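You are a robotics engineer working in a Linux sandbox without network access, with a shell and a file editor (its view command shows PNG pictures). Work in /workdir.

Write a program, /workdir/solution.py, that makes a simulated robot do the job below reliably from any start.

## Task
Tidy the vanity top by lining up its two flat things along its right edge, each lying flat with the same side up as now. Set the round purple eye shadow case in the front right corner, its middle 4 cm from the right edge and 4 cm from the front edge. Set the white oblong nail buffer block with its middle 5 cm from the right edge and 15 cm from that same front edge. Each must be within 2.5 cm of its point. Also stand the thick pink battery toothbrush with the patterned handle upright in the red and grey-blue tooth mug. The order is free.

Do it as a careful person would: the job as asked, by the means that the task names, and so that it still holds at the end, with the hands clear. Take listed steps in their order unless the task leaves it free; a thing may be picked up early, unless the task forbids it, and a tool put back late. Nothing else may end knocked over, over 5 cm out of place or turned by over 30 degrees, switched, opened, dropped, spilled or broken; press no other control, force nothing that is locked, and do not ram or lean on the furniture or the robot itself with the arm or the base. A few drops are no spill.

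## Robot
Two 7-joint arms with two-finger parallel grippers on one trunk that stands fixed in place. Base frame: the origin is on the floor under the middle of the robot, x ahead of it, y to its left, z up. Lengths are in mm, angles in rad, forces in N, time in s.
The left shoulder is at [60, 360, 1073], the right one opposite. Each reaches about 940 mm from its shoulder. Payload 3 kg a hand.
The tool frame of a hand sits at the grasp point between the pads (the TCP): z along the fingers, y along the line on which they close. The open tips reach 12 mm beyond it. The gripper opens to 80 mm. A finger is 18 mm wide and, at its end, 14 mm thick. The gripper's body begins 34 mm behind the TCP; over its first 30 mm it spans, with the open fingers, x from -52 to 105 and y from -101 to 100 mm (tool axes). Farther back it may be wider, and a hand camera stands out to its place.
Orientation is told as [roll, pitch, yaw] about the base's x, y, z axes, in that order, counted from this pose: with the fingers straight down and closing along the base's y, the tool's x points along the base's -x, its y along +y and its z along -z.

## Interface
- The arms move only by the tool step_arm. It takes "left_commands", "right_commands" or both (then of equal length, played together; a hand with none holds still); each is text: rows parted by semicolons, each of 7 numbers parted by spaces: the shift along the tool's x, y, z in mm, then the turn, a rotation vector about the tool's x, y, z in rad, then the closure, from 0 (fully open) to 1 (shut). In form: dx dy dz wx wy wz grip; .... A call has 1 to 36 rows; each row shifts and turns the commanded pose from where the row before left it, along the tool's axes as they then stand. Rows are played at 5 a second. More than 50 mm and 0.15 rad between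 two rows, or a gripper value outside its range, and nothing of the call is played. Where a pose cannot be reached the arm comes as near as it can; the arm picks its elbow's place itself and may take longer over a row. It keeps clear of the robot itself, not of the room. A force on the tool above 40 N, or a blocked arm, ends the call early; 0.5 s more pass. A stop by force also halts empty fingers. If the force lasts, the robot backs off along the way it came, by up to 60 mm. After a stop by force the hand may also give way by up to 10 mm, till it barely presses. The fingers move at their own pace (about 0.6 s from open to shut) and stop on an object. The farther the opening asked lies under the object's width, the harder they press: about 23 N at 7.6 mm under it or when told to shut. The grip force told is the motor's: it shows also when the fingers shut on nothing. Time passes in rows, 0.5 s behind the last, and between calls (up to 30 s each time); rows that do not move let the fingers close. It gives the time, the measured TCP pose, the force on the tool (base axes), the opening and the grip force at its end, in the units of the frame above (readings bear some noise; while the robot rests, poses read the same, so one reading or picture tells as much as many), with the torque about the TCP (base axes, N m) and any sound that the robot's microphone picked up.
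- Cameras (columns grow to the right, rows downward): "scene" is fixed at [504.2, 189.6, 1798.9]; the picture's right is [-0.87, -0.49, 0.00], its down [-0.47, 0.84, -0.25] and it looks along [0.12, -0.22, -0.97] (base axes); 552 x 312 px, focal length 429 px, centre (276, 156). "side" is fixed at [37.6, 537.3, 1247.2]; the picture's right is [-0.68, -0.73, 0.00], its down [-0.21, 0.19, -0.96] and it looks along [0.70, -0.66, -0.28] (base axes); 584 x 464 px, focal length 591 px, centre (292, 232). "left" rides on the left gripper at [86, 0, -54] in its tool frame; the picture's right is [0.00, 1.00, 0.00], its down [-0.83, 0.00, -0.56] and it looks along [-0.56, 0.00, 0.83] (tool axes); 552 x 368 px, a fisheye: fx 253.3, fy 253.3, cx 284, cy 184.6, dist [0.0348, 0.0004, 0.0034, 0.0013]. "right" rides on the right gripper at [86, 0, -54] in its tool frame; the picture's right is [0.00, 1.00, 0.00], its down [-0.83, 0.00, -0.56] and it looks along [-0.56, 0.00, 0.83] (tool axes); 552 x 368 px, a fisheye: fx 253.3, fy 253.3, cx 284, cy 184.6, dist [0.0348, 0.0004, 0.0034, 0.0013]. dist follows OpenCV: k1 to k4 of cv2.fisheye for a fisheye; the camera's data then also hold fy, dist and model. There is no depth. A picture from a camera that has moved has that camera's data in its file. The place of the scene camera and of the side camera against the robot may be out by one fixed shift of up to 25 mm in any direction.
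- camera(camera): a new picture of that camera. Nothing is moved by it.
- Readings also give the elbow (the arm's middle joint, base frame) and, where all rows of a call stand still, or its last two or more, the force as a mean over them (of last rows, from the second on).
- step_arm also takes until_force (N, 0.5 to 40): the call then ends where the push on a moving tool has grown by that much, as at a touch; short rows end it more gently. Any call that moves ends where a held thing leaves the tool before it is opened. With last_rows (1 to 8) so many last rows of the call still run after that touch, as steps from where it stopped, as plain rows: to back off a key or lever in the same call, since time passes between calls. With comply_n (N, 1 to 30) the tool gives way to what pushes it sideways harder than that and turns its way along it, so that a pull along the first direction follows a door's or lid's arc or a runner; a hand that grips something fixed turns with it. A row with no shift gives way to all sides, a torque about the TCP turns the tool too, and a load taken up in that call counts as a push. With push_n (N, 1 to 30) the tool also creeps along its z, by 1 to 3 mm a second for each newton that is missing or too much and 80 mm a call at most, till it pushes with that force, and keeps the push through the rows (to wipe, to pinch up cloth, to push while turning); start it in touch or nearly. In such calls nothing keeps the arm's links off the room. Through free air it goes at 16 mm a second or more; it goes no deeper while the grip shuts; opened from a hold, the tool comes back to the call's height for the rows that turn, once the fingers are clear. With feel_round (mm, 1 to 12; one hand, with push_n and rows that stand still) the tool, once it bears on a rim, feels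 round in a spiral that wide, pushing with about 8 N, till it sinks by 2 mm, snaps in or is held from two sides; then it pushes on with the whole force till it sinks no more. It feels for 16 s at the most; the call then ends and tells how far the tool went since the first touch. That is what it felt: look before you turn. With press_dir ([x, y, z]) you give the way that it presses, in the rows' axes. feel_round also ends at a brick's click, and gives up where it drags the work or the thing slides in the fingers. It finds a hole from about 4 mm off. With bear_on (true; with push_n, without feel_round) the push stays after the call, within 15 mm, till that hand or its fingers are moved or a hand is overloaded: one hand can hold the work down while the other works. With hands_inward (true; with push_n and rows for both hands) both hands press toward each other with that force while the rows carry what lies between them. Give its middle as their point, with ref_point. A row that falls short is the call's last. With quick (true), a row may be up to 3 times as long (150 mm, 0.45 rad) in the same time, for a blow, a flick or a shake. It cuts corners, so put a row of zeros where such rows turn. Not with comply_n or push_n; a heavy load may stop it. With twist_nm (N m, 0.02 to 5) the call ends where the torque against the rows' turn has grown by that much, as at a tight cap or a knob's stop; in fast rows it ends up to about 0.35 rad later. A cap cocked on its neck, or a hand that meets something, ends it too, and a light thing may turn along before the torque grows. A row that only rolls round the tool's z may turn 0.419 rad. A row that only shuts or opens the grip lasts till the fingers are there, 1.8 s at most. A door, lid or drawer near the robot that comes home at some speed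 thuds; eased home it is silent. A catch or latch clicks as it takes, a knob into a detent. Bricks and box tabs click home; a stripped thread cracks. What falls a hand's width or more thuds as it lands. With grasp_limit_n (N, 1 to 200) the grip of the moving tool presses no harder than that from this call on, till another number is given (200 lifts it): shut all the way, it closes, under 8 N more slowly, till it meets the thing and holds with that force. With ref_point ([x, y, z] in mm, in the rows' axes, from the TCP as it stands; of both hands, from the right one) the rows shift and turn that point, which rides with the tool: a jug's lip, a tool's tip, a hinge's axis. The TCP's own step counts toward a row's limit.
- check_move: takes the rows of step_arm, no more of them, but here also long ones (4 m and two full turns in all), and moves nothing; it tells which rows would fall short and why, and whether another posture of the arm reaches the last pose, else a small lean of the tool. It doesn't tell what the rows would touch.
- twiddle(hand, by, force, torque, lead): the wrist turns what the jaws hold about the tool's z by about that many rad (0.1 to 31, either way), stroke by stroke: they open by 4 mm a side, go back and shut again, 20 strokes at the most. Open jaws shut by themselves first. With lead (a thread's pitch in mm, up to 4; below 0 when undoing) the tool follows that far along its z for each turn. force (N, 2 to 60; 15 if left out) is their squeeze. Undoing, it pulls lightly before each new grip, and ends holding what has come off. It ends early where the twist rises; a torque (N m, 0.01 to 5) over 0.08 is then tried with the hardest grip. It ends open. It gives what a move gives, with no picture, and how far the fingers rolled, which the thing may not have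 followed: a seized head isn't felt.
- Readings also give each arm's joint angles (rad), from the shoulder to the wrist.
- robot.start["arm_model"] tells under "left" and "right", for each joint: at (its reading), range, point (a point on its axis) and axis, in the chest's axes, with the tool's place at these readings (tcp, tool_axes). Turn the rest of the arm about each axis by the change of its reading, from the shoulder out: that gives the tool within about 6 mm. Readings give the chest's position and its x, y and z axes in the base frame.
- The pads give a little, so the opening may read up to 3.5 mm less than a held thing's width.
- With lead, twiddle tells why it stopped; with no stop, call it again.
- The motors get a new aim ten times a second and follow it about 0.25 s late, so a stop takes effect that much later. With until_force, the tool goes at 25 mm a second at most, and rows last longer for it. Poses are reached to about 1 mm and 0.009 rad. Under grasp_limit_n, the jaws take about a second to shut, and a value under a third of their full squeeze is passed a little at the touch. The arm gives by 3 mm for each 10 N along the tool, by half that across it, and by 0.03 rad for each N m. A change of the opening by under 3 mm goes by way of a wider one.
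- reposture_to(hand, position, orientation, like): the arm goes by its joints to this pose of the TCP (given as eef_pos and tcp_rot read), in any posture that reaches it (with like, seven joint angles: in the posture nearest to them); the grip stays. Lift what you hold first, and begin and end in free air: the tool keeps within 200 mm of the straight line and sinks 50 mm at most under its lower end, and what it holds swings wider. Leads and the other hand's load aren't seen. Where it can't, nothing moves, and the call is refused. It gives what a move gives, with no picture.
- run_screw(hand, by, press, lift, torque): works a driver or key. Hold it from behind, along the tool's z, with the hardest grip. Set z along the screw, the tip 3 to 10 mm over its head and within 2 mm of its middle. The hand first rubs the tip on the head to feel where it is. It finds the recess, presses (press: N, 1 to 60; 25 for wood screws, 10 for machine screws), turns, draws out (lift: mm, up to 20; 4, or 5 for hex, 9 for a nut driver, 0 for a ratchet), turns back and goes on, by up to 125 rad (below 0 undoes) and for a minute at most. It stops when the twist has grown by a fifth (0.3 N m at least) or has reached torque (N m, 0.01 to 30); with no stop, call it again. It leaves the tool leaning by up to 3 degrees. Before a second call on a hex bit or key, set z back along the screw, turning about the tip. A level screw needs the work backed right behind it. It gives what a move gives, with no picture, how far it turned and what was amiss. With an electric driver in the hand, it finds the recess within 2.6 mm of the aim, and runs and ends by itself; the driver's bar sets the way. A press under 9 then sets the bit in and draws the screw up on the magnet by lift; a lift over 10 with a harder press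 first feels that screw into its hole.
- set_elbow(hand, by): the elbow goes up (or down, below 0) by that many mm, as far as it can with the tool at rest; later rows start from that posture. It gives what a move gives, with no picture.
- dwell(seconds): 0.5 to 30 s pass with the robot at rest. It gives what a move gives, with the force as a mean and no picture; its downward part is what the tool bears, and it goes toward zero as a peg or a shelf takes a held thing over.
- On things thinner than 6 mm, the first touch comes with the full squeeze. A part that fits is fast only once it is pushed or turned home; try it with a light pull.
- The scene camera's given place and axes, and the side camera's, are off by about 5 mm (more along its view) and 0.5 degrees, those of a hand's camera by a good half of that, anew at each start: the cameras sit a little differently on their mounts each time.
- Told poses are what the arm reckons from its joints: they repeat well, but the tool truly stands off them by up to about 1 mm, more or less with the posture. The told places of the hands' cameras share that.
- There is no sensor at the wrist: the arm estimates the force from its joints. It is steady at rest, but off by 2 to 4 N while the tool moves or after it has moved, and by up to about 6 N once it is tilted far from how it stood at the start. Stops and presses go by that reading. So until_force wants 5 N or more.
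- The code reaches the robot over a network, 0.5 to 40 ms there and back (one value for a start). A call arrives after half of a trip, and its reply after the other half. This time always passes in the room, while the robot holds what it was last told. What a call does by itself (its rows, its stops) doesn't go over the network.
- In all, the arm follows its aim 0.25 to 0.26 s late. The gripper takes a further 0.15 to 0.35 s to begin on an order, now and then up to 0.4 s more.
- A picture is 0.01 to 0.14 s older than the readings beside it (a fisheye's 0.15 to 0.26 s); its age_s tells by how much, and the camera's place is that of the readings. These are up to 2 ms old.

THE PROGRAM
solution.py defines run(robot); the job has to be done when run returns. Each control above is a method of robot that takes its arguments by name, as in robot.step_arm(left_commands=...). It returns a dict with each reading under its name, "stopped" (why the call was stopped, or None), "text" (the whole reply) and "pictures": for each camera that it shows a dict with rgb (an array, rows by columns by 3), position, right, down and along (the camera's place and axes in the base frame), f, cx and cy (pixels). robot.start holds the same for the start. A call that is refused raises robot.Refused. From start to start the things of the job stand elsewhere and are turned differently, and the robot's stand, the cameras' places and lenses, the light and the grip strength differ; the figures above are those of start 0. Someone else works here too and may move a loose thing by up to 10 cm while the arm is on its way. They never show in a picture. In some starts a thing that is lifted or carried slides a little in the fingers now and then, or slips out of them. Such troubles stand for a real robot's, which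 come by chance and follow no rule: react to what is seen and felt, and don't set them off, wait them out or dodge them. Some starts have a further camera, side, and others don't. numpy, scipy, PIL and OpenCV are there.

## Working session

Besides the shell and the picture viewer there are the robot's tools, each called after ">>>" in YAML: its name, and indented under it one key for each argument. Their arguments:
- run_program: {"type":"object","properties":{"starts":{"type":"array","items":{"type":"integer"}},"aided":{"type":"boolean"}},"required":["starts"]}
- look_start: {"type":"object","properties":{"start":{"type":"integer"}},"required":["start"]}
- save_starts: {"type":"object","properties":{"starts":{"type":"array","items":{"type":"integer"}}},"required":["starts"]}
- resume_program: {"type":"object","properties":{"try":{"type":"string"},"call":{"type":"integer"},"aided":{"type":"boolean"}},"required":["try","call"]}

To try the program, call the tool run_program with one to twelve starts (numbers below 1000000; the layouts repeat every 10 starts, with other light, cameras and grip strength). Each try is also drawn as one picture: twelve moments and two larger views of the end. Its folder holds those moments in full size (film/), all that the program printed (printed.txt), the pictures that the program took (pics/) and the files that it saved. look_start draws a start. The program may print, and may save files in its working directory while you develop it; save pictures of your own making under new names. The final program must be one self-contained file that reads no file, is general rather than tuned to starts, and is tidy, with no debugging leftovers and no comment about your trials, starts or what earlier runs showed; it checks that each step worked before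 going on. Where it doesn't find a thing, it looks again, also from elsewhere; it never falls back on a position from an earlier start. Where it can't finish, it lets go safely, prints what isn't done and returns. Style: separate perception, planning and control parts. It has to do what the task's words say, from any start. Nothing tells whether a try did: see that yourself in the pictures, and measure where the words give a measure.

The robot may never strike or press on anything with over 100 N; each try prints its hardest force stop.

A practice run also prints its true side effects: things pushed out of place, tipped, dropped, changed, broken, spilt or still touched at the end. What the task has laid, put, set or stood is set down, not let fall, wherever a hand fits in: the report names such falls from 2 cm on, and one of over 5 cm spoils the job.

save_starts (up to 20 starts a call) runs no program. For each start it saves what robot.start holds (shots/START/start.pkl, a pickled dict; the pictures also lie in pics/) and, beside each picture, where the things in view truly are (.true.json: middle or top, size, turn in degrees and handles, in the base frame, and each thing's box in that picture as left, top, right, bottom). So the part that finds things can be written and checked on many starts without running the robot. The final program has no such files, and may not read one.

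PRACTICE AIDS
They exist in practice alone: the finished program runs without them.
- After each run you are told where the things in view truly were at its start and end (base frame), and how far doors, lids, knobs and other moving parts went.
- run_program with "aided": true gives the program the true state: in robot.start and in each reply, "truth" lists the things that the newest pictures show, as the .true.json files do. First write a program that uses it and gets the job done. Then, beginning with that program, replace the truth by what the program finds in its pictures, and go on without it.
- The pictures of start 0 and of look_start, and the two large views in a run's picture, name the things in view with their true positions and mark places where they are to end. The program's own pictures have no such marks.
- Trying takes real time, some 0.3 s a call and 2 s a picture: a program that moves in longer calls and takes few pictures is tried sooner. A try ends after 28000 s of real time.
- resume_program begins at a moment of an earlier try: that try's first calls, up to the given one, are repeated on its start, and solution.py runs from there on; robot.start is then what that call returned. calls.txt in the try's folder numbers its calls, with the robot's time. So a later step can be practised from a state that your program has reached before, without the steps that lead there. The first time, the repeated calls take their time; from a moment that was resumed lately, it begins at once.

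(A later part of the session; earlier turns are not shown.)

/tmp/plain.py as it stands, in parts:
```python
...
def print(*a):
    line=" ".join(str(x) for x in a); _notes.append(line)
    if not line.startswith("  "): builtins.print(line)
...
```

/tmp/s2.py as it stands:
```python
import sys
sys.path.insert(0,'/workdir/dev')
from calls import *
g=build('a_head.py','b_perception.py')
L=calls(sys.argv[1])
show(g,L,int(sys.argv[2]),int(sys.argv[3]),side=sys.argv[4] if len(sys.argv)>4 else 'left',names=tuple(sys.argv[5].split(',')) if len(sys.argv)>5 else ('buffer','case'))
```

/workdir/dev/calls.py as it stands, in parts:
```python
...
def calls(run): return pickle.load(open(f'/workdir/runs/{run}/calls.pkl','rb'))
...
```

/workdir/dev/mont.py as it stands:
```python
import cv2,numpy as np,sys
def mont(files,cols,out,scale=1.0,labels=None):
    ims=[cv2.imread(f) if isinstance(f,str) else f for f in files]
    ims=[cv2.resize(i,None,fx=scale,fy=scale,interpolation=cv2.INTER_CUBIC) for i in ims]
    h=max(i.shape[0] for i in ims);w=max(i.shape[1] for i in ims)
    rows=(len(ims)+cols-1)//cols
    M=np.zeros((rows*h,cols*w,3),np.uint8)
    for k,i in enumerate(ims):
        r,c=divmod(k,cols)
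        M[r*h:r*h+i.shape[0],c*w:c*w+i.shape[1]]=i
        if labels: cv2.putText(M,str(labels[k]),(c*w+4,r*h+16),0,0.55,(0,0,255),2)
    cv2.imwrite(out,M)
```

```bash
cd /workdir; cat src/b_perception.py
```

```text
# =============================================================================
# Perception
# =============================================================================

# Hue (degrees in the plane of log red/green and log blue/green), its spread, strength.
COLOURS = {"purple": (57, 17, 0.40), "pink": (27, 13, 0.48), "red": (-2, 14, 0.36),
           "grey-blue": (132, 30, 0.11), "green": (-152, 30, 0.28)}


def camera_pose(picture):
    return Pose(picture["position"], np.array([picture[k] for k in ("right", "down", "along")]).T)


class View:
    """A picture, the pose of its camera, and the maps in which outlines are looked for."""

    def __init__(self, picture):
        self.pose = camera_pose(picture)
        self.focal = np.array([picture["f"], picture.get("fy", picture["f"])])
        self.centre = np.array([picture["cx"], picture["cy"]])
        self.fisheye = picture["dist"] if picture.get("model") == "fisheye" else None
        rgb = np.asarray(picture["rgb"], np.float32)
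        self.log = np.log(cv2.GaussianBlur(rgb, (0, 0), 0.7) + 6.0)
        self.hidden = np.zeros(rgb.shape[:2], bool)
        if self.fisheye is not None:
            black = ndimage.binary_opening(rgb.max(-1) < 6, iterations=2)
            self.hidden = ndimage.binary_dilation(black, iterations=5)
        self._maps = {}

    def seen_from(self, frame):
        """The same view with its camera placed in another frame."""
        view = copy.copy(self)
        view.pose = frame.inverse() @ self.pose
        return view

    def without(self, hulls):
        """The same view, leaving out where it shows these convex sets of points."""
        mask = np.zeros(self.hidden.shape, np.uint8)
        for points in hulls:
            cv2.fillConvexPoly(mask, cv2.convexHull(self.pixels(points).astype(np.int32)), 1)
        view = copy.copy(self)
        view.hidden, view._maps = self.hidden | ndimage.binary_dilation(mask, iterations=3), {}
        return view

    def pixels(self, points):
        q = self.pose.local(points)
        off_axis = np.hypot(q[..., 0], q[..., 1]) + 1e-9
        angle = np.minimum(np.arctan2(off_axis, q[..., 2]), 1.5)
        if self.fisheye is None:
            bent = np.tan(angle)
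        else:
            bent = angle * np.polyval([*self.fisheye[::-1], 1.0], angle ** 2)
        return q[..., :2] * (bent / off_axis)[..., None] * self.focal + self.centre

    def _map(self, kind):
        light = self.log.mean(-1)
        if kind in ("light", "dark"):
            return light if kind == "light" else -light
        chroma = self.log[..., ::2] - self.log[..., 1:2]
        chroma = chroma - np.median(chroma[(light > np.log(50)) & ~self.hidden], axis=0)
        hue, spread, strength = COLOURS[kind]
        off_hue = wrap(np.arctan2(chroma[..., 1], chroma[..., 0]) - deg(hue)) / deg(spread)
        return np.exp(-0.5 * off_hue ** 4) * np.minimum(norm(chroma) / strength, 1.0)

    def sample(self, kind, points):
        """Brightness, or a colour's share, at a table of points; NaN where they are hidden."""
        if kind not in self._maps:
            self._maps[kind] = np.where(self.hidden, np.nan, self._map(kind)).astype(np.float32)
        pixels = self.pixels(points).astype(np.float32)
        return cv2.remap(self._maps[kind], pixels, None, cv2.INTER_LINEAR, borderValue=np.nan)


# ---- outlines: where a thing's edges lie, and what is greater on their inner side

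Edge = namedtuple("Edge", "kind points outward full")   # full: a contrast that counts in full


def line_edge(kind, start, end, outward, full, count=12):
    return Edge(kind, np.linspace(start, end, count), np.tile(outward, (count, 1)), full)


def flank_edges(kind, eye, heights, radii):
    """The two flanks of a round thing as seen from eye, in the thing's own frame."""
    slopes = np.gradient(radii, heights)
    reach = (radii + slopes * (eye[2] - heights)) / norm(eye[:2])
    shown = np.abs(reach) < 0.95
    edges = []
    for side in (-1, 1) if shown.any() else ():
        radial = heading(np.arctan2(eye[1], eye[0]) + side * np.arccos(reach[shown]))
        points = radial * radii[shown, None] + np.outer(heights[shown], UP)
        edges.append(Edge(kind, points, unit(radial - np.outer(slopes[shown], UP)), 0.6))
    return edges


def end_edge(kind, eye, height, radius, facing, near_side=None):
    """The part of a round thing's end (facing 1: up, -1: down) that bounds it."""
    angles = deg(np.arange(0, 360, 10.0))
    radial = heading(angles)
    points = radial * radius + UP * height
    near = np.sum((eye - points) * radial, -1) > 0
    if near_side is None:
        near_side = (eye[2] - height) * facing < 0
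    outward = unit(np.cross(heading(angles + np.pi / 2), eye - points))
    outward *= np.sign(np.sum(outward * (UP * facing if near_side else radial), -1))[:, None]
    keep = near == near_side
    return [Edge(kind, points[keep], outward[keep], 0.6)] if keep.any() else []


def case_outline(eye):
    return (end_edge("purple", eye, CASE_HEIGHT - 1.5, CASE_RADIUS, 1)
            + end_edge("purple", eye, 1.5, CASE_RADIUS, -1))


def buffer_top():
    """The edges of the top face, which is a little brighter than the shade around it."""
    x, y, z = BUFFER_SIZE / (2, 2, 1)
    return [edge for side in (-1, 1) for edge in (
        line_edge("light", (3 - x, side * y, z), (x - 3, side * y, z), (0, side, 0), 0.04, 24),
        line_edge("light", (side * x, 3 - y, z), (side * x, y - 3, z), (side, 0, 0), 0.04, 8))]


def buffer_outline(eye):
    """White on white, the buffer shows best by the darker sides that face the eye."""
    edges = []
    for kind, points, outward, faint in buffer_top():
        if (eye - points[0]) @ outward[0] > 0.15 * norm(eye):
            edges += [Edge(kind, points, outward, 0.12), Edge(kind, points * (1, 1, 0), -outward, 0.12)]
        else:
            edges.append(Edge(kind, points[::2], outward[::2], faint))
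    return edges


def mug_outline(eye):
    def flanks(kind, low, high, inset):
        heights = np.linspace(low, high, 12)
        return flank_edges(kind, eye, heights, mug_radius(heights) - inset)

    return (flanks("red", 8, 48, 0.8) + flanks("grey-blue", 82, 122, 0.0)
            + end_edge("red", eye, MUG_FLOOR, MUG_FOOT_RADIUS - 0.8, -1)
            + end_edge("grey-blue", eye, MUG_HEIGHT + 1, MUG_RIM_RADIUS, 1))


def brush_outline(eye, colour="pink"):
    """The plain upper part, down to where the handle's pattern begins."""
    heights = np.r_[np.linspace(PATTERN_HEIGHT + 3, 118, 16), np.linspace(122, 160, 8)]
    return (flank_edges(colour, eye, heights, brush_radius(heights))
            + end_edge(colour, eye, PATTERN_HEIGHT, brush_radius(PATTERN_HEIGHT), -1, True))


def pad_outline(gap):
    """Edges of the two dark finger pads, in the tool's frame."""
    edges = []
    for side in (-1, 1):
        inner, outer = side * gap / 2, side * (gap / 2 + PAD_THICKNESS)
        edges += [line_edge("dark", (9, inner + side, PAD_TIP), (9, outer - side, PAD_TIP), UP, 0.4),
                  line_edge("dark", (9, outer, -6), (9, outer, PAD_TIP - 2), (0, side, 0), 0.4),
                  line_edge("dark", (-8, inner, -7), (-8, inner, 7), (0, -side, 0), 0.4)]
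    return edges


def front_edge():
    """Points along the front of the vanity top, which bulges around the basin."""
    y, x = np.array(FRONT_EDGE, float).T
    y, x = np.r_[y, 2 * BASIN_MIDDLE[1] - y[-2::-1]], np.r_[x, x[-2::-1]]
    along = np.arange(10.0, y[-1], 8.0)
    return np.c_[PchipInterpolator(y, x)(along), along, np.zeros_like(along)]


def vanity_outline(eye=None, left_limit=330.0):
    points = front_edge()
    outward = unit(np.cross(UP, np.gradient(points, axis=0)))
    keep = points[:, 1] < left_limit
    return [Edge("light", points[keep], outward[keep], 0.15),
            line_edge("light", (10, -1, 0), (250, -1, 0), (0, -1, 0), 0.15, 30)]


# ---- fitting outlines to pictures

Match = namedtuple("Match", "pose score seen")   # seen: the share of the outline that is in view
SHIFT, SLIDE, SLIDE_AND_TURN = np.eye(6)[:3], np.eye(6)[:2], np.eye(6)[[0, 1, 5]]


def edge_support(view, edge, places, axes, width):
    """For each pose, how well the view shows each point of the edge; NaN if it is hidden."""
    points = np.einsum("nij,mj->nmi", axes, edge.points) + places[:, None]
    outward = np.einsum("nij,mj->nmi", axes, edge.outward)
    pixel = norm(points - view.pose.p) / view.focal[0]
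    offset = outward * np.maximum(1.7 * pixel, width)[..., None]
    contrast = view.sample(edge.kind, points - offset) - view.sample(edge.kind, points + offset)
    return np.tanh(contrast / edge.full)


def shown_mean(values):
    return np.nansum(values) / max(np.isfinite(values).sum(), 1)


def all_round(side_scores):
    """A joint score that is high only if every side of an outline is there."""
    return np.prod(np.maximum(side_scores, 0) + 0.03, axis=0) ** (1 / len(side_scores))


def fit(views, outline, pose, freedom, span, lever=60.0):
    """Moves a pose by up to about span so that the outline meets the pictures' edges.

    Each row of freedom is one way to move, in the pose's own axes: a shift, and
    a turn that is measured at the distance lever."""
    reach = (-2, -1, 0, 1, 2) if len(freedom) < 4 else (-1, 0, 1)
    grid = np.array(sorted(itertools.product(reach, repeat=len(freedom)), key=norm)) @ freedom
    step = span / 4
    while step > 0.1:
        places = pose.place(grid[:, :3] * step)
        axes = pose.R @ turn(grid[:, 3:] * step / lever)
        support = np.hstack([edge_support(view, edge, places, axes, max(0.7 * step, 1.3)) for view in views
                             for edge in outline(pose.local(view.pose.p))])
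        best = np.argmax(np.nansum(support, axis=1))
        pose = Pose(places[best], axes[best])
        step *= 0.5 if len(freedom) < 4 else 0.75
    return Match(pose, shown_mean(support[best]), np.isfinite(support[best]).mean())


def weight(match):
    return match.score * np.sqrt(match.seen)


# ---- the hands' cameras

def box_corners(low, high):
    return np.array(list(itertools.product(*zip(low, high))), float)


def hand_hulls(gap):
    """Convex pieces of the hand that its own camera sees, in the tool's frame."""
    fingers = [(box_corners(part[:3], part[3:6]) + (0, gap / 2, 0)) * (1, side, 1)
               for part in FINGER_BOXES for side in (-1, 1)]
    return fingers + [box_corners((-21, y, -50), (21, y + 20, -34)) for y in range(-100, 100, 20)]


class HandCamera:
    """A hand's camera.  Its true seat follows from where it sees the open finger pads."""

    def __init__(self, picture, hand):
        self.told = self.seat = hand.inverse() @ camera_pose(picture)
        self.pad_matches = []

    def _calibrate(self, view, gap):
        starts = [Pose(self.told.R[:, 2] * by) for by in (-6, 0, 6)]
        self.pad_matches.append(max((fit([view], lambda eye: pad_outline(gap), start, SHIFT, 5.0)
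                                     for start in starts), key=weight))
        bar = max(0.6, max(match.score for match in self.pad_matches) - 0.08)
        shifts = [match.pose.p for match in self.pad_matches if match.score >= bar]
        if shifts:
            self.seat = self.told.shifted(-np.median(shifts, axis=0))

    def view(self, picture, hand, gap):
        """The picture as a view in the frame in which the hand's pose is given."""
        view = View(picture)
        if gap > 78.0 and len(self.pad_matches) < 6:
            view.pose = self.told
            self._calibrate(view, gap)
        view.pose = self.seat
        return view.without(hand_hulls(gap)).seen_from(hand.inverse())


# ---- searching the top

def level_grid(x_range, y_range, z, cell):
    x, y = np.meshgrid(np.arange(*x_range, cell), np.arange(*y_range, cell), indexing="ij")
    return np.stack([x, y, np.full_like(x, z)], -1)


def brightening(views, grid, full):
    """In which direction the views get sharply brighter at each point of a level grid."""
    field = np.zeros(grid.shape[:2] + (2,), np.float32)
    for view in views:
        light = view.sample("light", grid)
        slope = np.stack(np.gradient(cv2.GaussianBlur(light, (3, 3), 0.7)), -1)
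        field += np.nan_to_num(slope / (norm(slope)[..., None] + full))
    return field / len(views)


def edge_response(field, cell, edge, yaw):
    """How well the field shows a level edge, bright inside, for each place of its origin."""
    axes = turn(UP * yaw)
    cells = np.rint(edge.points @ axes.T / cell).astype(int)[:, :2]
    low, high = np.minimum(cells.min(0), 0), np.maximum(cells.max(0), 0)
    kernel = np.zeros((*(high - low + 1), 2), np.float32)
    np.add.at(kernel, tuple((cells - low).T), -(edge.outward @ axes.T)[:, :2] / len(cells))
    return sum(cv2.filter2D(field[..., k], -1, kernel[..., k], anchor=(-int(low[1]), -int(low[0])),
                            borderType=cv2.BORDER_CONSTANT) for k in (0, 1))


def level_candidates(grid, rate, yaws, count, apart):
    """The poses on a level grid that rate(yaw), a table of scores, likes best."""
    scores = [rate(yaw) for yaw in yaws]
    turned = np.argmax(scores, axis=0)
    return [Pose(grid[at], turn(UP * yaws[turned[at]])) for at in peaks(np.max(scores, axis=0), count, apart)]


def peaks(scores, count, apart):
    """The places of a table's highest local maxima."""
    tops = np.argwhere(scores == ndimage.maximum_filter(scores, 2 * apart + 1))
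    return [tuple(at) for at in tops[np.argsort(-scores[tuple(tops.T)])[:count]]]


def find_vanity(hand_views, fixed_views):
    """The vanity's frame in the frame of the views, or None if it is not clearly seen."""
    cell, edges = 8.0, vanity_outline(left_limit=1010.0)
    grid = level_grid((0, 1200), (-900, 1100), TOP_HEIGHT, cell)
    field = brightening(hand_views + fixed_views, grid, 0.04)

    def rate(yaw):
        return all_round([edge_response(field, cell, edge, yaw) for edge in edges])

    starts = level_candidates(grid, rate, deg(np.arange(-90, 90, 2.5)), 5, 7)
    matches = sorted((fit(hand_views, vanity_outline, start, SLIDE_AND_TURN, 20.0, 200.0)
                      for start in starts), key=weight, reverse=True)
    best = matches[0]
    rivals = [weight(match) for match in matches if match.pose.distance_to(best.pose) > 30.0]
    print("  vanity", best.score, best.seen, weight(best), rivals)  # DEV
    return best.pose if best.score > 0.55 and weight(best) > 1.2 * max(rivals, default=0) else None


def vanity_correction(views):
    """The vanity's true frame within the frame that these close views are given in."""
    match = fit(views, vanity_outline, Pose([0, 0, 0]), SLIDE_AND_TURN, 16.0, 200.0)
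    return match.pose if match.score > 0.5 else Pose([0, 0, 0])


# ---- the things

def on_free_top(points, margin):
    """Whether these points lie that far inside the top, off the basin and the holder."""
    front = np.interp(points[..., 1], *np.transpose(FRONT_EDGE))
    return ((np.minimum(points[..., 0] - front, points[..., 1]) > margin)
            & (norm((points[..., :2] - BASIN_MIDDLE) / (BASIN_RADII + margin)) > 1)
            & (norm(points[..., :2] - HOLDER_MIDDLE) > HOLDER_RADIUS + margin))


def search_grid(cell):
    return level_grid((-60.0, MIRROR_X - 6), (0.0, 400.0), 0.0, cell)


def buffer_candidates(views):
    """Poses at which the buffer's top edges show; one counts twice if its foot shows too."""
    cell = 1.5
    grid = search_grid(cell)
    free = on_free_top(grid, 6.0) & (grid[..., 0] < FREE_DEPTH)
    tops, feet = (brightening(views, grid + UP * z, 0.02) for z in (BUFFER_SIZE[2], 0.0))

    def rate(yaw):
        top, foot = (np.array([edge_response(field, cell, edge, yaw) for edge in buffer_top()])
                     for field in (tops, -feet))
        return free * np.sum(top + np.clip(foot, 0, np.maximum(top, 0)), axis=0)

    return level_candidates(grid, rate, deg(np.arange(0, 180, 4.0)), 6, 6)


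def coloured(radius, *marks):
    """A search for a round thing by the colours that fill this radius at these heights."""
    def candidates(views):
        grid = search_grid(3.0)
        shares = [np.nan_to_num(view.sample(kind, grid + spoke + UP * z), nan=0.2) for view in views
                  for kind, z in marks for spoke in radius * heading(deg([0, 90, 180, 270]))]
        scores = ndimage.gaussian_filter(all_round(shares), 1.5) * on_free_top(grid, 0.0)
        return [Pose(grid[at]) for at in peaks(scores, 3, 4)]

    return candidates


Looks = namedtuple("Looks", "outline freedom candidates least_score")
LOOKS = {
    "buffer": Looks(buffer_outline, SLIDE_AND_TURN, buffer_candidates, 0.45),
    "case": Looks(case_outline, SLIDE, coloured(22, ("purple", 12)), 0.4),
    "mug": Looks(mug_outline, SLIDE, coloured(24, ("red", 12), ("red", 25), ("grey-blue", 118)), 0.45),
    "brush": Looks(brush_outline, SLIDE, coloured(6, ("pink", 82), ("pink", 98)), 0.5),
    "green brush": Looks(lambda eye: brush_outline(eye, "green"), SLIDE,
                         coloured(6, ("green", 82), ("green", 98)), 0.5),
}


def refit(views, name, pose, span=10.0):
    return fit(views, LOOKS[name].outline, pose, LOOKS[name].freedom, span)


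def sound(name, match):
    return match.score > LOOKS[name].least_score and match.seen > 0.2


def find(views, name):
    """The pose of a thing anywhere on the top, or None."""
    best = max((refit(views, name, start, 20.0) for start in LOOKS[name].candidates(views)), key=weight)
    print("  find", name, best.pose.p[:2].round(1), np.round([best.score, best.seen], 2))  # DEV
    return best.pose if sound(name, best) else None


def follow(views, name, pose):
    """The finer pose of a thing if the newest view still shows it there, else None."""
    newest = refit(views[-1:], name, pose)
    print("  follow", name, (newest.pose.p - pose.p)[:2].round(1), np.round([newest.score, newest.seen], 2))  # DEV
    if not sound(name, newest) or newest.pose.distance_to(pose) > 9.0:
        return None
    return refit(views, name, newest.pose).pose if len(views) > 1 else newest.pose


def brush_in_mug(views, mug):
    """Whether at least two views show the pink neck rising from the mug at one place."""
    grid = level_grid((-30, 31), (-30, 31), 0.0, 1.5) + mug.p
    pink = [np.mean([np.nan_to_num(view.sample("pink", grid + UP * z)) for z in (134, 144, 154)], 0)
            for view in views]
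    print("  in mug", np.sort(pink, axis=0)[-2].max().round(2))  # DEV
    return np.sort(pink, axis=0)[-2].max() > 0.4


class HeldBrush:
    """The brush's pose in the hand: it may slide along itself or swing about the pads.

    One view tells poorly how far off the brush is, so only changes from the first count."""

    FREEDOM = np.array([[0, 0, 1, 0, 0, 0], [-1, 0, 0, 0, 1, 0], [0, 1, 0, 1, 0, 0]], float)

    def __init__(self, pose):
        self.pose, self._seen, self._offset = pose, pose, None

    def follow(self, view, hand):
        """Tells whether the view shows the brush in this hand."""
        match = fit([view.seen_from(hand)], brush_outline, self._seen, self.FREEDOM, 24.0, NECK_HEIGHT)
        if sound("brush", match):
            self._offset = self._offset or match.pose.inverse() @ self.pose
            self._seen, self.pose = match.pose, match.pose @ self._offset
        print("  held", self.pose.place(UP * 89).round(1), np.round([match.score, match.seen], 2))  # DEV
        return sound("brush", match)


def brush_hulls(pose):
    """Convex pieces of the brush at this pose."""
    rings = [heading(deg(np.arange(0, 360, 30.0))) * (radius + 2) + UP * z for z, radius in BRUSH_PROFILE]
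    return [pose.place(np.vstack(pair)) for pair in zip(rings, rings[1:])]


def find_flats(views):
    found = {name: find(views, name) for name in GOALS}
    return {name: pose for name, pose in found.items() if pose}


def find_standing(views):
    """The brushes and the mug; the pink brush has the mug's pose if it stands in it."""
    found = {name: find(views, name) for name in ("brush", "green brush")}
    hulls = [hull for pose in found.values() if pose for hull in brush_hulls(pose)]
    found["mug"] = find([view.without(hulls) for view in views], "mug")
    if found["mug"] and brush_in_mug(views, found["mug"]):
        found["brush"] = found["mug"]
    return {name: pose for name, pose in found.items() if pose}
```

```bash
cd /workdir; cat dev/calls.py; cat dev/logwrap.py; ls runs/019_start27; cat runs/019_start27/printed.txt | head -60; cat runs/019_start27/notes.txt | tail -40; wc -l runs/019_start27/calls.txt
```

```text
import sys,pickle,numpy as np
sys.path.insert(0,'/workdir/dev')
from lib import build
from mont import mont
from scipy.spatial.transform import Rotation
np.set_printoptions(legacy="1.25",precision=1,suppress=True,linewidth=170)
def calls(run): return pickle.load(open(f'/workdir/runs/{run}/calls.pkl','rb'))
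NAMES={'nail buffer':'buffer','eye shadow case':'case','tooth mug':'mug','battery toothbrush':'brush'}
def true_frame(g,L):
    for c in L:
        for t in c[2].get('truth') or []:
            if t['name']=='vanity right top':
                a=np.radians(t['yaw']+90);F=g['level_pose'](*t['top'][:2],a,830.)
                return g['Pose'](F.place([-128,-110,0]),F.R)
def things(F,truth):
    T={}
    for t in truth or []:
        if t['name'] in NAMES or 'green' in t['name'] or 'kid' in t['name']:
            n=NAMES.get(t['name'],t['name']);c=F.local(t['centre'])
            if n=='brush' and np.linalg.norm(c-[336,237,89])<4: n='green brush'
            while n in T: n+='2'
            T[n]=(c,np.radians(t['yaw'])-F.yaw,t.get('tilt'))
    return T
def hand(g,r,side): return g['Pose'](r[side+'_eef_pos'],Rotation.from_euler('xyz',r[side+'_tcp_rot']).as_matrix()@g['FINGERS_DOWN'])
def show(g,L,a=0,b=None,side='left',names=('brush','green brush','brush2','mug')):
    F=true_frame(g,L)
    for i,c in list(enumerate(L))[a:b]:
        r=c[2];s=f"{i} {c[0][:5]} {'>'.join(x for x in c[3].split('>')[3:] if x not in('_play','try_move','<genexpr>','line_up_flats','stand_brush_in_mug'))}"
        if c[0]=='check_move':
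            if 'every row' not in r['text']: print(s,r['text'][:200])
            continue
        if side+'_eef_pos' in r and c[0]!='camera':
            h=F.inverse()@hand(g,r,side)
            s+=f" t={r['t']:.0f} {h.p} yaw{np.degrees(g['hand_yaw'](h)):.0f} gap{r[side+'_finger_gap']:.1f} F{np.array(r[side+'_contact_force'])} {r['stopped'] or ''}"
        T=things(F,r.get('truth'))
        s+=' | '+' '.join(f"{n}{T[n][0].round().astype(int)}{'t%d'%T[n][2] if T[n][2] else ''}" for n in names if n in T)
        print(s)
def dataset(g,run,keep=None):
    """views in the TRUE vanity frame with calibrated cameras, each with the truth"""
    L=calls(run);F=true_frame(g,L);s=L[0][2]
    st={k:(hand(g,s,k),s[k+'_finger_gap']) for k in('left','right')}
    cams={k:g['HandCamera'](s['pictures'][k],st[k][0]) for k in st}
    for k in st: cams[k].view(s['pictures'][k],*st[k])
    D=[];T={};rnd=0
    for i,(name,kw,r,where) in enumerate(L):
        if name!='camera' and 'left_eef_pos' in r:
            st={k:(hand(g,r,k),r[k+'_finger_gap']) for k in st}
        T=dict(T,**things(F,r.get('truth')))
        if name=='camera' and kw['camera'] in st:
            k=kw['camera'];h=F.inverse()@st[k][0];pic=r['pictures'][k]
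            w=where.split('>')
            tag='back' if 'find_vanity' in w else 'survey' if 'survey' in w else 'lookout' if 'views_from' in w else 'flat' if 'carry_flat' in w else 'neck' if 'grip_neck' in w else 'load' if 'check_load' in w else 'other'
            if keep and tag not in keep and len(cams[k].pad_matches)>=6: continue
            v=cams[k].view(pic,h,st[k][1])
            if not keep or tag in keep: D.append(dict(run=run,i=i,side=k,hand=h,gap=st[k][1],pic=pic,view=v,T=T,tag=tag,F=F))
    return D
def draw(l,edges_poses,scale=2,crop=None,v=None):
    import cv2
    v=v or l['view']
    im=cv2.resize(l['pic']['rgb'][...,::-1].copy(),None,fx=scale,fy=scale,interpolation=cv2.INTER_CUBIC);U=[]
    for edges,pose in edges_poses:
        for e in edges:
            for u in v.pixels(pose.place(e.points)):
                u=(u+.5)*scale-.5;U.append(u)
                cv2.circle(im,tuple(int(round(c)) for c in u),1,(0,255,0),-1)
    if crop:
        c=(np.max(U,0)+np.min(U,0))/2;im=cv2.getRectSubPix(im,crop,tuple(map(float,c)))
    return im
R12=['012_start10','012_start12','012_start16','012_start17']
R13=['013_start%d'%s for s in (20,21,23,24,25,26,27,28,29,32)]


# ---------------- development only: logs every call
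import pickle
_run = run
import builtins
_notes=[]
def print(*a):
    line=" ".join(str(x) for x in a); _notes.append(line)
    if not line.startswith("  "): builtins.print(line)
class _Logged:
    def __init__(s, robot):
        s.r = robot; s.start = robot.start; s.Refused = robot.Refused; s.log = [("start", {}, s.keep(robot.start), "")]
    def keep(s, d):
        d = dict(d)
        if d.get("pictures"): d["pictures"] = {k: dict(p, rgb=np.array(p["rgb"])) for k, p in d["pictures"].items()}
        return d
    def __getattr__(s, name):
        def call(**k):
            import traceback
            where = ">".join(f"{f.name}" for f in traceback.extract_stack()[:-1] if f.filename.endswith("solution.py") or f.filename=="<string>")
            r = getattr(s.r, name)(**k); s.log.append((name, k, s.keep(r), where)); return r
        return call
def run(robot):
    _notes.clear()
    np.set_printoptions(legacy="1.25",precision=2,suppress=True); r = _Logged(robot)
    try: _run(r)
    finally:
        pickle.dump(r.log, open("calls.pkl", "wb")); open("notes.txt","w").write("\n".join(_notes)+"\n")
calls.pkl
calls.txt
film
film.png
notes.txt
pics
printed.txt
solution.py
awkward 150 110 215 185
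prelude: the case was missed
prelude over
Traceback (most recent call last):
  File "solution.py", line 1437, in run
    try: _run(r)
         ~~~~^^^
  File "solution.py", line 1420, in _run
    job.work();print("left",job.left_to_do())
    ~~~~~~~~^^
  File "solution.py", line 1372, in work
    self.survey()
    ~~~~~~~~~~~^^
  File "solution.py", line 1184, in survey
    for views in self.looks(FRONT_LOOKOUTS):
                 ~~~~~~~~~~^^^^^^^^^^^^^^^^
  File "solution.py", line 1173, in looks
    self.make_ready(arm)
    ~~~~~~~~~~~~~~~^^^^^
  File "solution.py", line 1145, in make_ready
    self.park(other)
    ~~~~~~~~~^^^^^^^
  File "solution.py", line 1139, in park
    self.travel(arm, parking_pose(arm.side, arm.shoulder, arm.pose))
    ~~~~~~~~~~~^^^^^^^^^^^^^^^^^^^^^^^^^^^^^^^^^^^^^^^^^^^^^^^^^^^^^
  File "solution.py", line 1130, in travel
    raise Setback(f"the {arm.side} hand did not get through")
<run_path>.Setback: the left hand did not get through
  find buffer [ 39.4 136. ] [0.73 1.  ]
  find case [149.  146.1] [0.8 1. ]
  frame [447.7 361.1 830. ] 45.3
  find brush [336.  265.6] [0.85 1.  ]
  find green brush [338.4 235.1] [0.9 1. ]
  find mug [317.1 186.9] [0.76 0.85]
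  in mug 0.0
  follow case [0.3 1.7] [0.67 1.  ]
  find buffer [ 39.7 136. ] [0.73 1.  ]
  find case [213.8 183.6] [0.85 0.88]
  frame [447.6 360.6 830. ] 45.27
  find brush [335.4 266.4] [0.85 1.  ]
  find green brush [338.2 235.9] [0.91 1.  ]
  find mug [317.4 187.6] [0.77 0.85]
  in mug 0.0
  follow buffer [0.8 6.2] [0.77 1.  ]
  find buffer [ 87.8 102.6] [0.78 1.  ]
  find case [213.8 183.2] [0.84 0.88]
  frame [447.7 361.  830. ] 45.3
  find brush [336.2 266.4] [0.85 1.  ]
  find green brush [338.7 235.9] [0.9 1. ]
  find mug [317.2 187.9] [0.76 0.85]
  in mug 0.0
prelude over
  find buffer [148.8 102.7] [0.74 1.  ]
  find case [214.2 182.8] [0.84 0.89]
  frame [447.3 360.7 830. ] 45.27
  find brush [336.  266.1] [0.85 1.  ]
  find green brush [338.3 235.6] [0.91 1.  ]
  find mug [317.1 187.4] [0.76 0.85]
  in mug 0.0
  follow buffer [-0.   4.1] [0.67 1.  ]
  find buffer [156.6  48.3] [0.73 1.  ]
  find case [214.1 183.2] [0.84 0.89]
  frame [447.9 361.1 830. ] 45.34
  find brush [334.9 265.8] [0.87 1.  ]
  find green brush [337.2 235.4] [0.9 1. ]
  find mug [316.4 187.6] [0.75 0.83]
  in mug 0.0
  follow case [1.2 1.6] [0.77 1.  ]
291 runs/019_start27/calls.txt
```

```bash
cd /workdir; python3 /tmp/s2.py 019_start27 215 300 left buffer,case | cut -c1-330; python3 - <<'E'
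import sys
sys.path.insert(0,'/workdir/dev')
from calls import *
L=calls('019_start27')
for i,c in enumerate(L):
    if i>200 and c[0] in('step_arm','reposture_to'): print(i,c[0],np.round(c[2]['left_joint angles'],2))
for j in L[0][2]['arm_model']['left']['range']: print(j)
E
```

```text
215 check survey>looks>try_travel>reaches left hand would fall short: row 1 (row 1: joint 1, 3, 5 at its end (1 is at the shoulder); short by 193.0 mm and 0.349 rad; another posture of the arm reaches the last pose)
216 check survey>looks>try_travel>reaches left hand would fall short: row 2, 3 (row 2: joint 1, 3, 5 at its end (1 is at the shoulder); short by 194.0 mm and 0.384 rad; another posture of the arm reaches the last pose)
217 check survey>looks>try_travel>reaches left hand would fall short: row 2, 3 (row 2: joint 1, 3, 5 at its end (1 is at the shoulder); short by 194.0 mm and 0.384 rad; another posture of the arm reaches the last pose)
218 check survey>looks>try_travel>reaches left hand would fall short: row 2, 3 (row 2: joint 1, 3, 5 at its end (1 is at the shoulder); short by 194.0 mm and 0.384 rad; another posture of the arm reaches the last pose)
219 check survey>looks>try_travel>reaches left hand would fall short: row 1, 2, 3 (row 1: joint 1, 5, 6 at its end (1 is at the shoulder); short by 106.0 mm and 0.0 rad; another posture of the arm reaches the last pose)
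220 check survey>looks>try_travel>reaches left hand would fall short: row 1, 2, 3 (row 1: joint 1, 5, 6 at its end (1 is at the shoulder); short by 106.0 mm and 0.0 rad; another posture of the arm reaches the last pose)
221 check survey>looks>try_travel>reaches left hand would fall short: row 1, 2, 3 (row 1: joint 1, 5, 6 at its end (1 is at the shoulder); short by 106.0 mm and 0.0 rad; another posture of the arm reaches the last pose)
222 check survey>looks>try_travel>reaches left hand would fall short: row 1 (row 1: joint 5, 6 at its end (1 is at the shoulder); short by 81.0 mm and 0.541 rad; another posture of the arm reaches the last pose)
223 check survey>looks>try_travel>reaches left hand would fall short: row 2, 3 (row 2: joint 5, 6 at its end (1 is at the shoulder); short by 73.0 mm and 0.576 rad; another posture of the arm reaches the last pose)
224 check survey>looks>try_travel>reaches left hand would fall short: row 2, 3 (row 2: joint 5, 6 at its end (1 is at the shoulder); short by 73.0 mm and 0.576 rad; another posture of the arm reaches the last pose)
225 check survey>looks>try_travel>reaches left hand would fall short: row 2, 3 (row 2: joint 5, 6 at its end (1 is at the shoulder); short by 73.0 mm and 0.576 rad; another posture of the arm reaches the last pose)
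226 check survey>looks>try_travel>reaches left hand would fall short: row 1, 2, 3 (row 1: joint 1, 5, 6 at its end (1 is at the shoulder); short by 106.0 mm and 0.0 rad; another posture of the arm reaches the last pose)
227 check survey>looks>try_travel>reaches left hand would fall short: row 1, 2, 3 (row 1: joint 1, 5, 6 at its end (1 is at the shoulder); short by 106.0 mm and 0.0 rad; another posture of the arm reaches the last pose)
228 check survey>looks>try_travel>reaches left hand would fall short: row 1, 2, 3 (row 1: joint 1, 5, 6 at its end (1 is at the shoulder); short by 106.0 mm and 0.0 rad; another posture of the arm reaches the last pose)
229 check survey>looks>try_travel>reaches left hand would fall short: row 1 (row 1: joint 1, 3, 5 at its end (1 is at the shoulder); short by 97.0 mm and 0.332 rad; another posture of the arm reaches the last pose)
230 check survey>looks>try_travel>reaches left hand would fall short: row 2, 3 (row 2: joint 1, 3, 5 at its end (1 is at the shoulder); short by 99.0 mm and 0.367 rad; another posture of the arm reaches the last pose)
231 check survey>looks>try_travel>reaches left hand would fall short: row 2, 3 (row 2: joint 1, 3, 5 at its end (1 is at the shoulder); short by 99.0 mm and 0.367 rad; another posture of the arm reaches the last pose)
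232 check survey>looks>try_travel>reaches left hand would fall short: row 2, 3 (row 2: joint 1, 3, 5 at its end (1 is at the shoulder); short by 99.0 mm and 0.367 rad; another posture of the arm reaches the last pose)
233 check survey>looks>try_travel>reaches left hand would fall short: row 1, 2, 3 (row 1: joint 1, 5, 6 at its end (1 is at the shoulder); short by 106.0 mm and 0.0 rad; another posture of the arm reaches the last pose)
234 check survey>looks>try_travel>reaches left hand would fall short: row 1, 2, 3 (row 1: joint 1, 5, 6 at its end (1 is at the shoulder); short by 106.0 mm and 0.0 rad; another posture of the arm reaches the last pose)
235 check survey>looks>try_travel>reaches left hand would fall short: row 1, 2, 3 (row 1: joint 1, 5, 6 at its end (1 is at the shoulder); short by 106.0 mm and 0.0 rad; another posture of the arm reaches the last pose)
236 check survey>looks>try_travel>reaches left hand would fall short: row 1 (row 1: joint 1, 3, 5, 6 at its end (1 is at the shoulder); short by 157.0 mm and 0.367 rad; another posture of the arm reaches the last pose)
237 check survey>looks>try_travel>reaches left hand would fall short: row 2, 3 (row 2: joint 1, 3, 5, 6 at its end (1 is at the shoulder); short by 150.0 mm and 0.384 rad; another posture of the arm reaches the last pose)
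238 check survey>looks>try_travel>reaches left hand would fall short: row 2, 3 (row 2: joint 1, 3, 5, 6 at its end (1 is at the shoulder); short by 150.0 mm and 0.384 rad; another posture of the arm reaches the last pose)
239 check survey>looks>try_travel>reaches left hand would fall short: row 2, 3 (row 2: joint 1, 3, 5, 6 at its end (1 is at the shoulder); short by 150.0 mm and 0.384 rad; another posture of the arm reaches the last pose)
240 check survey>looks>try_travel>reaches left hand would fall short: row 1, 2, 3 (row 1: joint 1, 5, 6 at its end (1 is at the shoulder); short by 106.0 mm and 0.0 rad; another posture of the arm reaches the last pose)
241 check survey>looks>try_travel>reaches left hand would fall short: row 1, 2, 3 (row 1: joint 1, 5, 6 at its end (1 is at the shoulder); short by 106.0 mm and 0.0 rad; another posture of the arm reaches the last pose)
242 check survey>looks>try_travel>reaches left hand would fall short: row 1, 2, 3 (row 1: joint 1, 5, 6 at its end (1 is at the shoulder); short by 106.0 mm and 0.0 rad; another posture of the arm reaches the last pose)
243 check survey>looks>make_ready>park>unwind><genexpr>>try_travel>reaches left hand would fall short: row 1 (row 1: joint 1, 5 at its end (1 is at the shoulder); short by 204.0 mm and 0.524 rad; another posture of the arm reaches the last pose)
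244 check survey>looks>make_ready>park>unwind><genexpr>>try_travel>reaches left hand would fall short: row 2, 3 (row 2: joint 1, 5 at its end (1 is at the shoulder); short by 197.0 mm and 0.559 rad; another posture of the arm reaches the last pose)
245 check survey>looks>make_ready>park>unwind><genexpr>>try_travel>reaches left hand would fall short: row 2, 3 (row 2: joint 1, 5 at its end (1 is at the shoulder); short by 197.0 mm and 0.559 rad; another posture of the arm reaches the last pose)
246 check survey>looks>make_ready>park>unwind><genexpr>>try_travel>reaches left hand would fall short: row 2, 3 (row 2: joint 1, 5 at its end (1 is at the shoulder); short by 197.0 mm and 0.559 rad; another posture of the arm reaches the last pose)
247 check survey>looks>make_ready>park>unwind><genexpr>>try_travel>reaches left hand would fall short: row 1, 2, 3 (row 1: joint 1, 5, 6 at its end (1 is at the shoulder); short by 106.0 mm and 0.0 rad; another posture of the arm reaches the last pose)
248 check survey>looks>make_ready>park>unwind><genexpr>>try_travel>reaches left hand would fall short: row 1, 2, 3 (row 1: joint 1, 5, 6 at its end (1 is at the shoulder); short by 106.0 mm and 0.0 rad; another posture of the arm reaches the last pose)
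249 check survey>looks>make_ready>park>unwind><genexpr>>try_travel>reaches left hand would fall short: row 1, 2, 3 (row 1: joint 1, 5, 6 at its end (1 is at the shoulder); short by 106.0 mm and 0.0 rad; another posture of the arm reaches the last pose)
250 check survey>looks>make_ready>park>unwind><genexpr>>try_travel>reaches left hand would fall short: row 1 (row 1: joint 1, 5, 6 at its end (1 is at the shoulder); short by 162.0 mm and 0.0 rad; another posture of the arm reaches the last pose)
251 check survey>looks>make_ready>park>unwind><genexpr>>try_travel>reaches left hand would fall short: row 2, 3 (row 2: joint 1, 5, 6 at its end (1 is at the shoulder); short by 163.0 mm and 0.0 rad; another posture of the arm reaches the last pose)
252 check survey>looks>make_ready>park>unwind><genexpr>>try_travel>reaches left hand would fall short: row 2, 3 (row 2: joint 1, 5, 6 at its end (1 is at the shoulder); short by 163.0 mm and 0.0 rad; another posture of the arm reaches the last pose)
253 check survey>looks>make_ready>park>unwind><genexpr>>try_travel>reaches left hand would fall short: row 2, 3 (row 2: joint 1, 5, 6 at its end (1 is at the shoulder); short by 163.0 mm and 0.0 rad; another posture of the arm reaches the last pose)
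254 check survey>looks>make_ready>park>unwind><genexpr>>try_travel>reaches left hand would fall short: row 1, 2, 3 (row 1: joint 1, 5, 6 at its end (1 is at the shoulder); short by 106.0 mm and 0.0 rad; another posture of the arm reaches the last pose)
255 check survey>looks>make_ready>park>unwind><genexpr>>try_travel>reaches left hand would fall short: row 1, 2, 3 (row 1: joint 1, 5, 6 at its end (1 is at the shoulder); short by 106.0 mm and 0.0 rad; another posture of the arm reaches the last pose)
256 check survey>looks>make_ready>park>unwind><genexpr>>try_travel>reaches left hand would fall short: row 1, 2, 3 (row 1: joint 1, 5, 6 at its end (1 is at the shoulder); short by 106.0 mm and 0.0 rad; another posture of the arm reaches the last pose)
257 check survey>looks>make_ready>park>unwind><genexpr>>try_travel>reaches left hand would fall short: row 1 (row 1: joint 1, 3, 5 at its end (1 is at the shoulder); short by 200.0 mm and 0.454 rad; another posture of the arm reaches the last pose)
258 check survey>looks>make_ready>park>unwind><genexpr>>try_travel>reaches left hand would fall short: row 2, 3 (row 2: joint 1, 3, 5, 6 at its end (1 is at the shoulder); short by 191.0 mm and 0.489 rad; another posture of the arm reaches the last pose)
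259 check survey>looks>make_ready>park>unwind><genexpr>>try_travel>reaches left hand would fall short: row 2, 3 (row 2: joint 1, 3, 5, 6 at its end (1 is at the shoulder); short by 191.0 mm and 0.489 rad; another posture of the arm reaches the last pose)
260 check survey>looks>make_ready>park>unwind><genexpr>>try_travel>reaches left hand would fall short: row 2, 3 (row 2: joint 1, 3, 5, 6 at its end (1 is at the shoulder); short by 191.0 mm and 0.489 rad; another posture of the arm reaches the last pose)
261 check survey>looks>make_ready>park>unwind><genexpr>>try_travel>reaches left hand would fall short: row 1, 2, 3 (row 1: joint 1, 5, 6 at its end (1 is at the shoulder); short by 106.0 mm and 0.0 rad; another posture of the arm reaches the last pose)
262 check survey>looks>make_ready>park>unwind><genexpr>>try_travel>reaches left hand would fall short: row 1, 2, 3 (row 1: joint 1, 5, 6 at its end (1 is at the shoulder); short by 106.0 mm and 0.0 rad; another posture of the arm reaches the last pose)
263 check survey>looks>make_ready>park>unwind><genexpr>>try_travel>reaches left hand would fall short: row 1, 2, 3 (row 1: joint 1, 5, 6 at its end (1 is at the shoulder); short by 106.0 mm and 0.0 rad; another posture of the arm reaches the last pose)
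264 check survey>looks>make_ready>park>unwind><genexpr>>try_travel>reaches left hand would fall short: row 1 (row 1: joint 1, 5, 6 at its end (1 is at the shoulder); short by 156.0 mm and 0.0 rad; another posture of the arm reaches the last pose)
265 check survey>looks>make_ready>park>unwind><genexpr>>try_travel>reaches left hand would fall short: row 2, 3 (row 2: joint 1, 5, 6 at its end (1 is at the shoulder); short by 156.0 mm and 0.0 rad; another posture of the arm reaches the last pose)
266 check survey>looks>make_ready>park>unwind><genexpr>>try_travel>reaches left hand would fall short: row 2, 3 (row 2: joint 1, 5, 6 at its end (1 is at the shoulder); short by 156.0 mm and 0.0 rad; another posture of the arm reaches the last pose)
267 check survey>looks>make_ready>park>unwind><genexpr>>try_travel>reaches left hand would fall short: row 2, 3 (row 2: joint 1, 5, 6 at its end (1 is at the shoulder); short by 156.0 mm and 0.0 rad; another posture of the arm reaches the last pose)
268 check survey>looks>make_ready>park>unwind><genexpr>>try_travel>reaches left hand would fall short: row 1, 2, 3 (row 1: joint 1, 5, 6 at its end (1 is at the shoulder); short by 106.0 mm and 0.0 rad; another posture of the arm reaches the last pose)
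269 check survey>looks>make_ready>park>unwind><genexpr>>try_travel>reaches left hand would fall short: row 1, 2, 3 (row 1: joint 1, 5, 6 at its end (1 is at the shoulder); short by 106.0 mm and 0.0 rad; another posture of the arm reaches the last pose)
270 check survey>looks>make_ready>park>unwind><genexpr>>try_travel>reaches left hand would fall short: row 1, 2, 3 (row 1: joint 1, 5, 6 at its end (1 is at the shoulder); short by 106.0 mm and 0.0 rad; another posture of the arm reaches the last pose)
271 check survey>looks>make_ready>park>unwind><genexpr>>try_travel>reaches left hand would fall short: row 1 (row 1: joint 1, 3, 5 at its end (1 is at the shoulder); short by 200.0 mm and 0.454 rad; another posture of the arm reaches the last pose)
272 check survey>looks>make_ready>park>unwind><genexpr>>try_travel>reaches left hand would fall short: row 2, 3 (row 2: joint 1, 3, 5, 6 at its end (1 is at the shoulder); short by 191.0 mm and 0.489 rad; another posture of the arm reaches the last pose)
273 check survey>looks>make_ready>park>unwind><genexpr>>try_travel>reaches left hand would fall short: row 2, 3 (row 2: joint 1, 3, 5, 6 at its end (1 is at the shoulder); short by 191.0 mm and 0.489 rad; another posture of the arm reaches the last pose)
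274 check survey>looks>make_ready>park>unwind><genexpr>>try_travel>reaches left hand would fall short: row 2, 3 (row 2: joint 1, 3, 5, 6 at its end (1 is at the shoulder); short by 191.0 mm and 0.489 rad; another posture of the arm reaches the last pose)
275 check survey>looks>make_ready>park>unwind><genexpr>>try_travel>reaches left hand would fall short: row 1, 2, 3 (row 1: joint 1, 5, 6 at its end (1 is at the shoulder); short by 106.0 mm and 0.0 rad; another posture of the arm reaches the last pose)
276 check survey>looks>make_ready>park>unwind><genexpr>>try_travel>reaches left hand would fall short: row 1, 2, 3 (row 1: joint 1, 5, 6 at its end (1 is at the shoulder); short by 106.0 mm and 0.0 rad; another posture of the arm reaches the last pose)
277 check survey>looks>make_ready>park>unwind><genexpr>>try_travel>reaches left hand would fall short: row 1, 2, 3 (row 1: joint 1, 5, 6 at its end (1 is at the shoulder); short by 106.0 mm and 0.0 rad; another posture of the arm reaches the last pose)
278 check survey>looks>make_ready>park>unwind><genexpr>>try_travel>reaches left hand would fall short: row 1 (row 1: joint 1, 5, 6 at its end (1 is at the shoulder); short by 156.0 mm and 0.0 rad; another posture of the arm reaches the last pose)
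279 check survey>looks>make_ready>park>unwind><genexpr>>try_travel>reaches left hand would fall short: row 2, 3 (row 2: joint 1, 5, 6 at its end (1 is at the shoulder); short by 156.0 mm and 0.0 rad; another posture of the arm reaches the last pose)
280 check survey>looks>make_ready>park>unwind><genexpr>>try_travel>reaches left hand would fall short: row 2, 3 (row 2: joint 1, 5, 6 at its end (1 is at the shoulder); short by 156.0 mm and 0.0 rad; another posture of the arm reaches the last pose)
281 check survey>looks>make_ready>park>unwind><genexpr>>try_travel>reaches left hand would fall short: row 2, 3 (row 2: joint 1, 5, 6 at its end (1 is at the shoulder); short by 156.0 mm and 0.0 rad; another posture of the arm reaches the last pose)
282 check survey>looks>make_ready>park>unwind><genexpr>>try_travel>reaches left hand would fall short: row 1, 2, 3 (row 1: joint 1, 5, 6 at its end (1 is at the shoulder); short by 106.0 mm and 0.0 rad; another posture of the arm reaches the last pose)
283 check survey>looks>make_ready>park>unwind><genexpr>>try_travel>reaches left hand would fall short: row 1, 2, 3 (row 1: joint 1, 5, 6 at its end (1 is at the shoulder); short by 106.0 mm and 0.0 rad; another posture of the arm reaches the last pose)
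284 check survey>looks>make_ready>park>unwind><genexpr>>try_travel>reaches left hand would fall short: row 1, 2, 3 (row 1: joint 1, 5, 6 at its end (1 is at the shoulder); short by 106.0 mm and 0.0 rad; another posture of the arm reaches the last pose)
285 check survey>looks>make_ready>park>travel>try_travel>reaches left hand would fall short: row 1 (row 1: joint 3, 5 at its end (1 is at the shoulder); short by 472.0 mm and 0.925 rad; another posture of the arm reaches the last pose)
286 check survey>looks>make_ready>park>travel>try_travel>reaches left hand would fall short: row 2, 3 (row 2: joint 3, 5 at its end (1 is at the shoulder); short by 474.0 mm and 0.942 rad; another posture of the arm reaches the last pose)
287 check survey>looks>make_ready>park>travel>try_travel>reaches left hand would fall short: row 2, 3 (row 2: joint 3, 5 at its end (1 is at the shoulder); short by 474.0 mm and 0.942 rad; another posture of the arm reaches the last pose)
288 check survey>looks>make_ready>park>travel>try_travel>reaches left hand would fall short: row 2, 3 (row 2: joint 3, 5 at its end (1 is at the shoulder); short by 474.0 mm and 0.942 rad; another posture of the arm reaches the last pose)
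289 check survey>looks>make_ready>park>travel>try_travel>reaches left hand would fall short: row 1, 2, 3 (row 1: joint 1, 5, 6 at its end (1 is at the shoulder); short by 106.0 mm and 0.0 rad; another posture of the arm reaches the last pose)
290 check survey>looks>make_ready>park>travel>try_travel>reaches left hand would fall short: row 1, 2, 3 (row 1: joint 1, 5, 6 at its end (1 is at the shoulder); short by 106.0 mm and 0.0 rad; another posture of the arm reaches the last pose)
291 check survey>looks>make_ready>park>travel>try_travel>reaches left hand would fall short: row 1, 2, 3 (row 1: joint 1, 5, 6 at its end (1 is at the shoulder); short by 106.0 mm and 0.0 rad; another posture of the arm reaches the last pose)
[-2.86234, 2.86234]
[-1.72788, 1.72788]
[-2.86234, 2.86234]
[0.10472, 3.03687]
[-2.86234, 2.86234]
[-0.57596, 3.12414]
[-3.64774, 2.07694]
```

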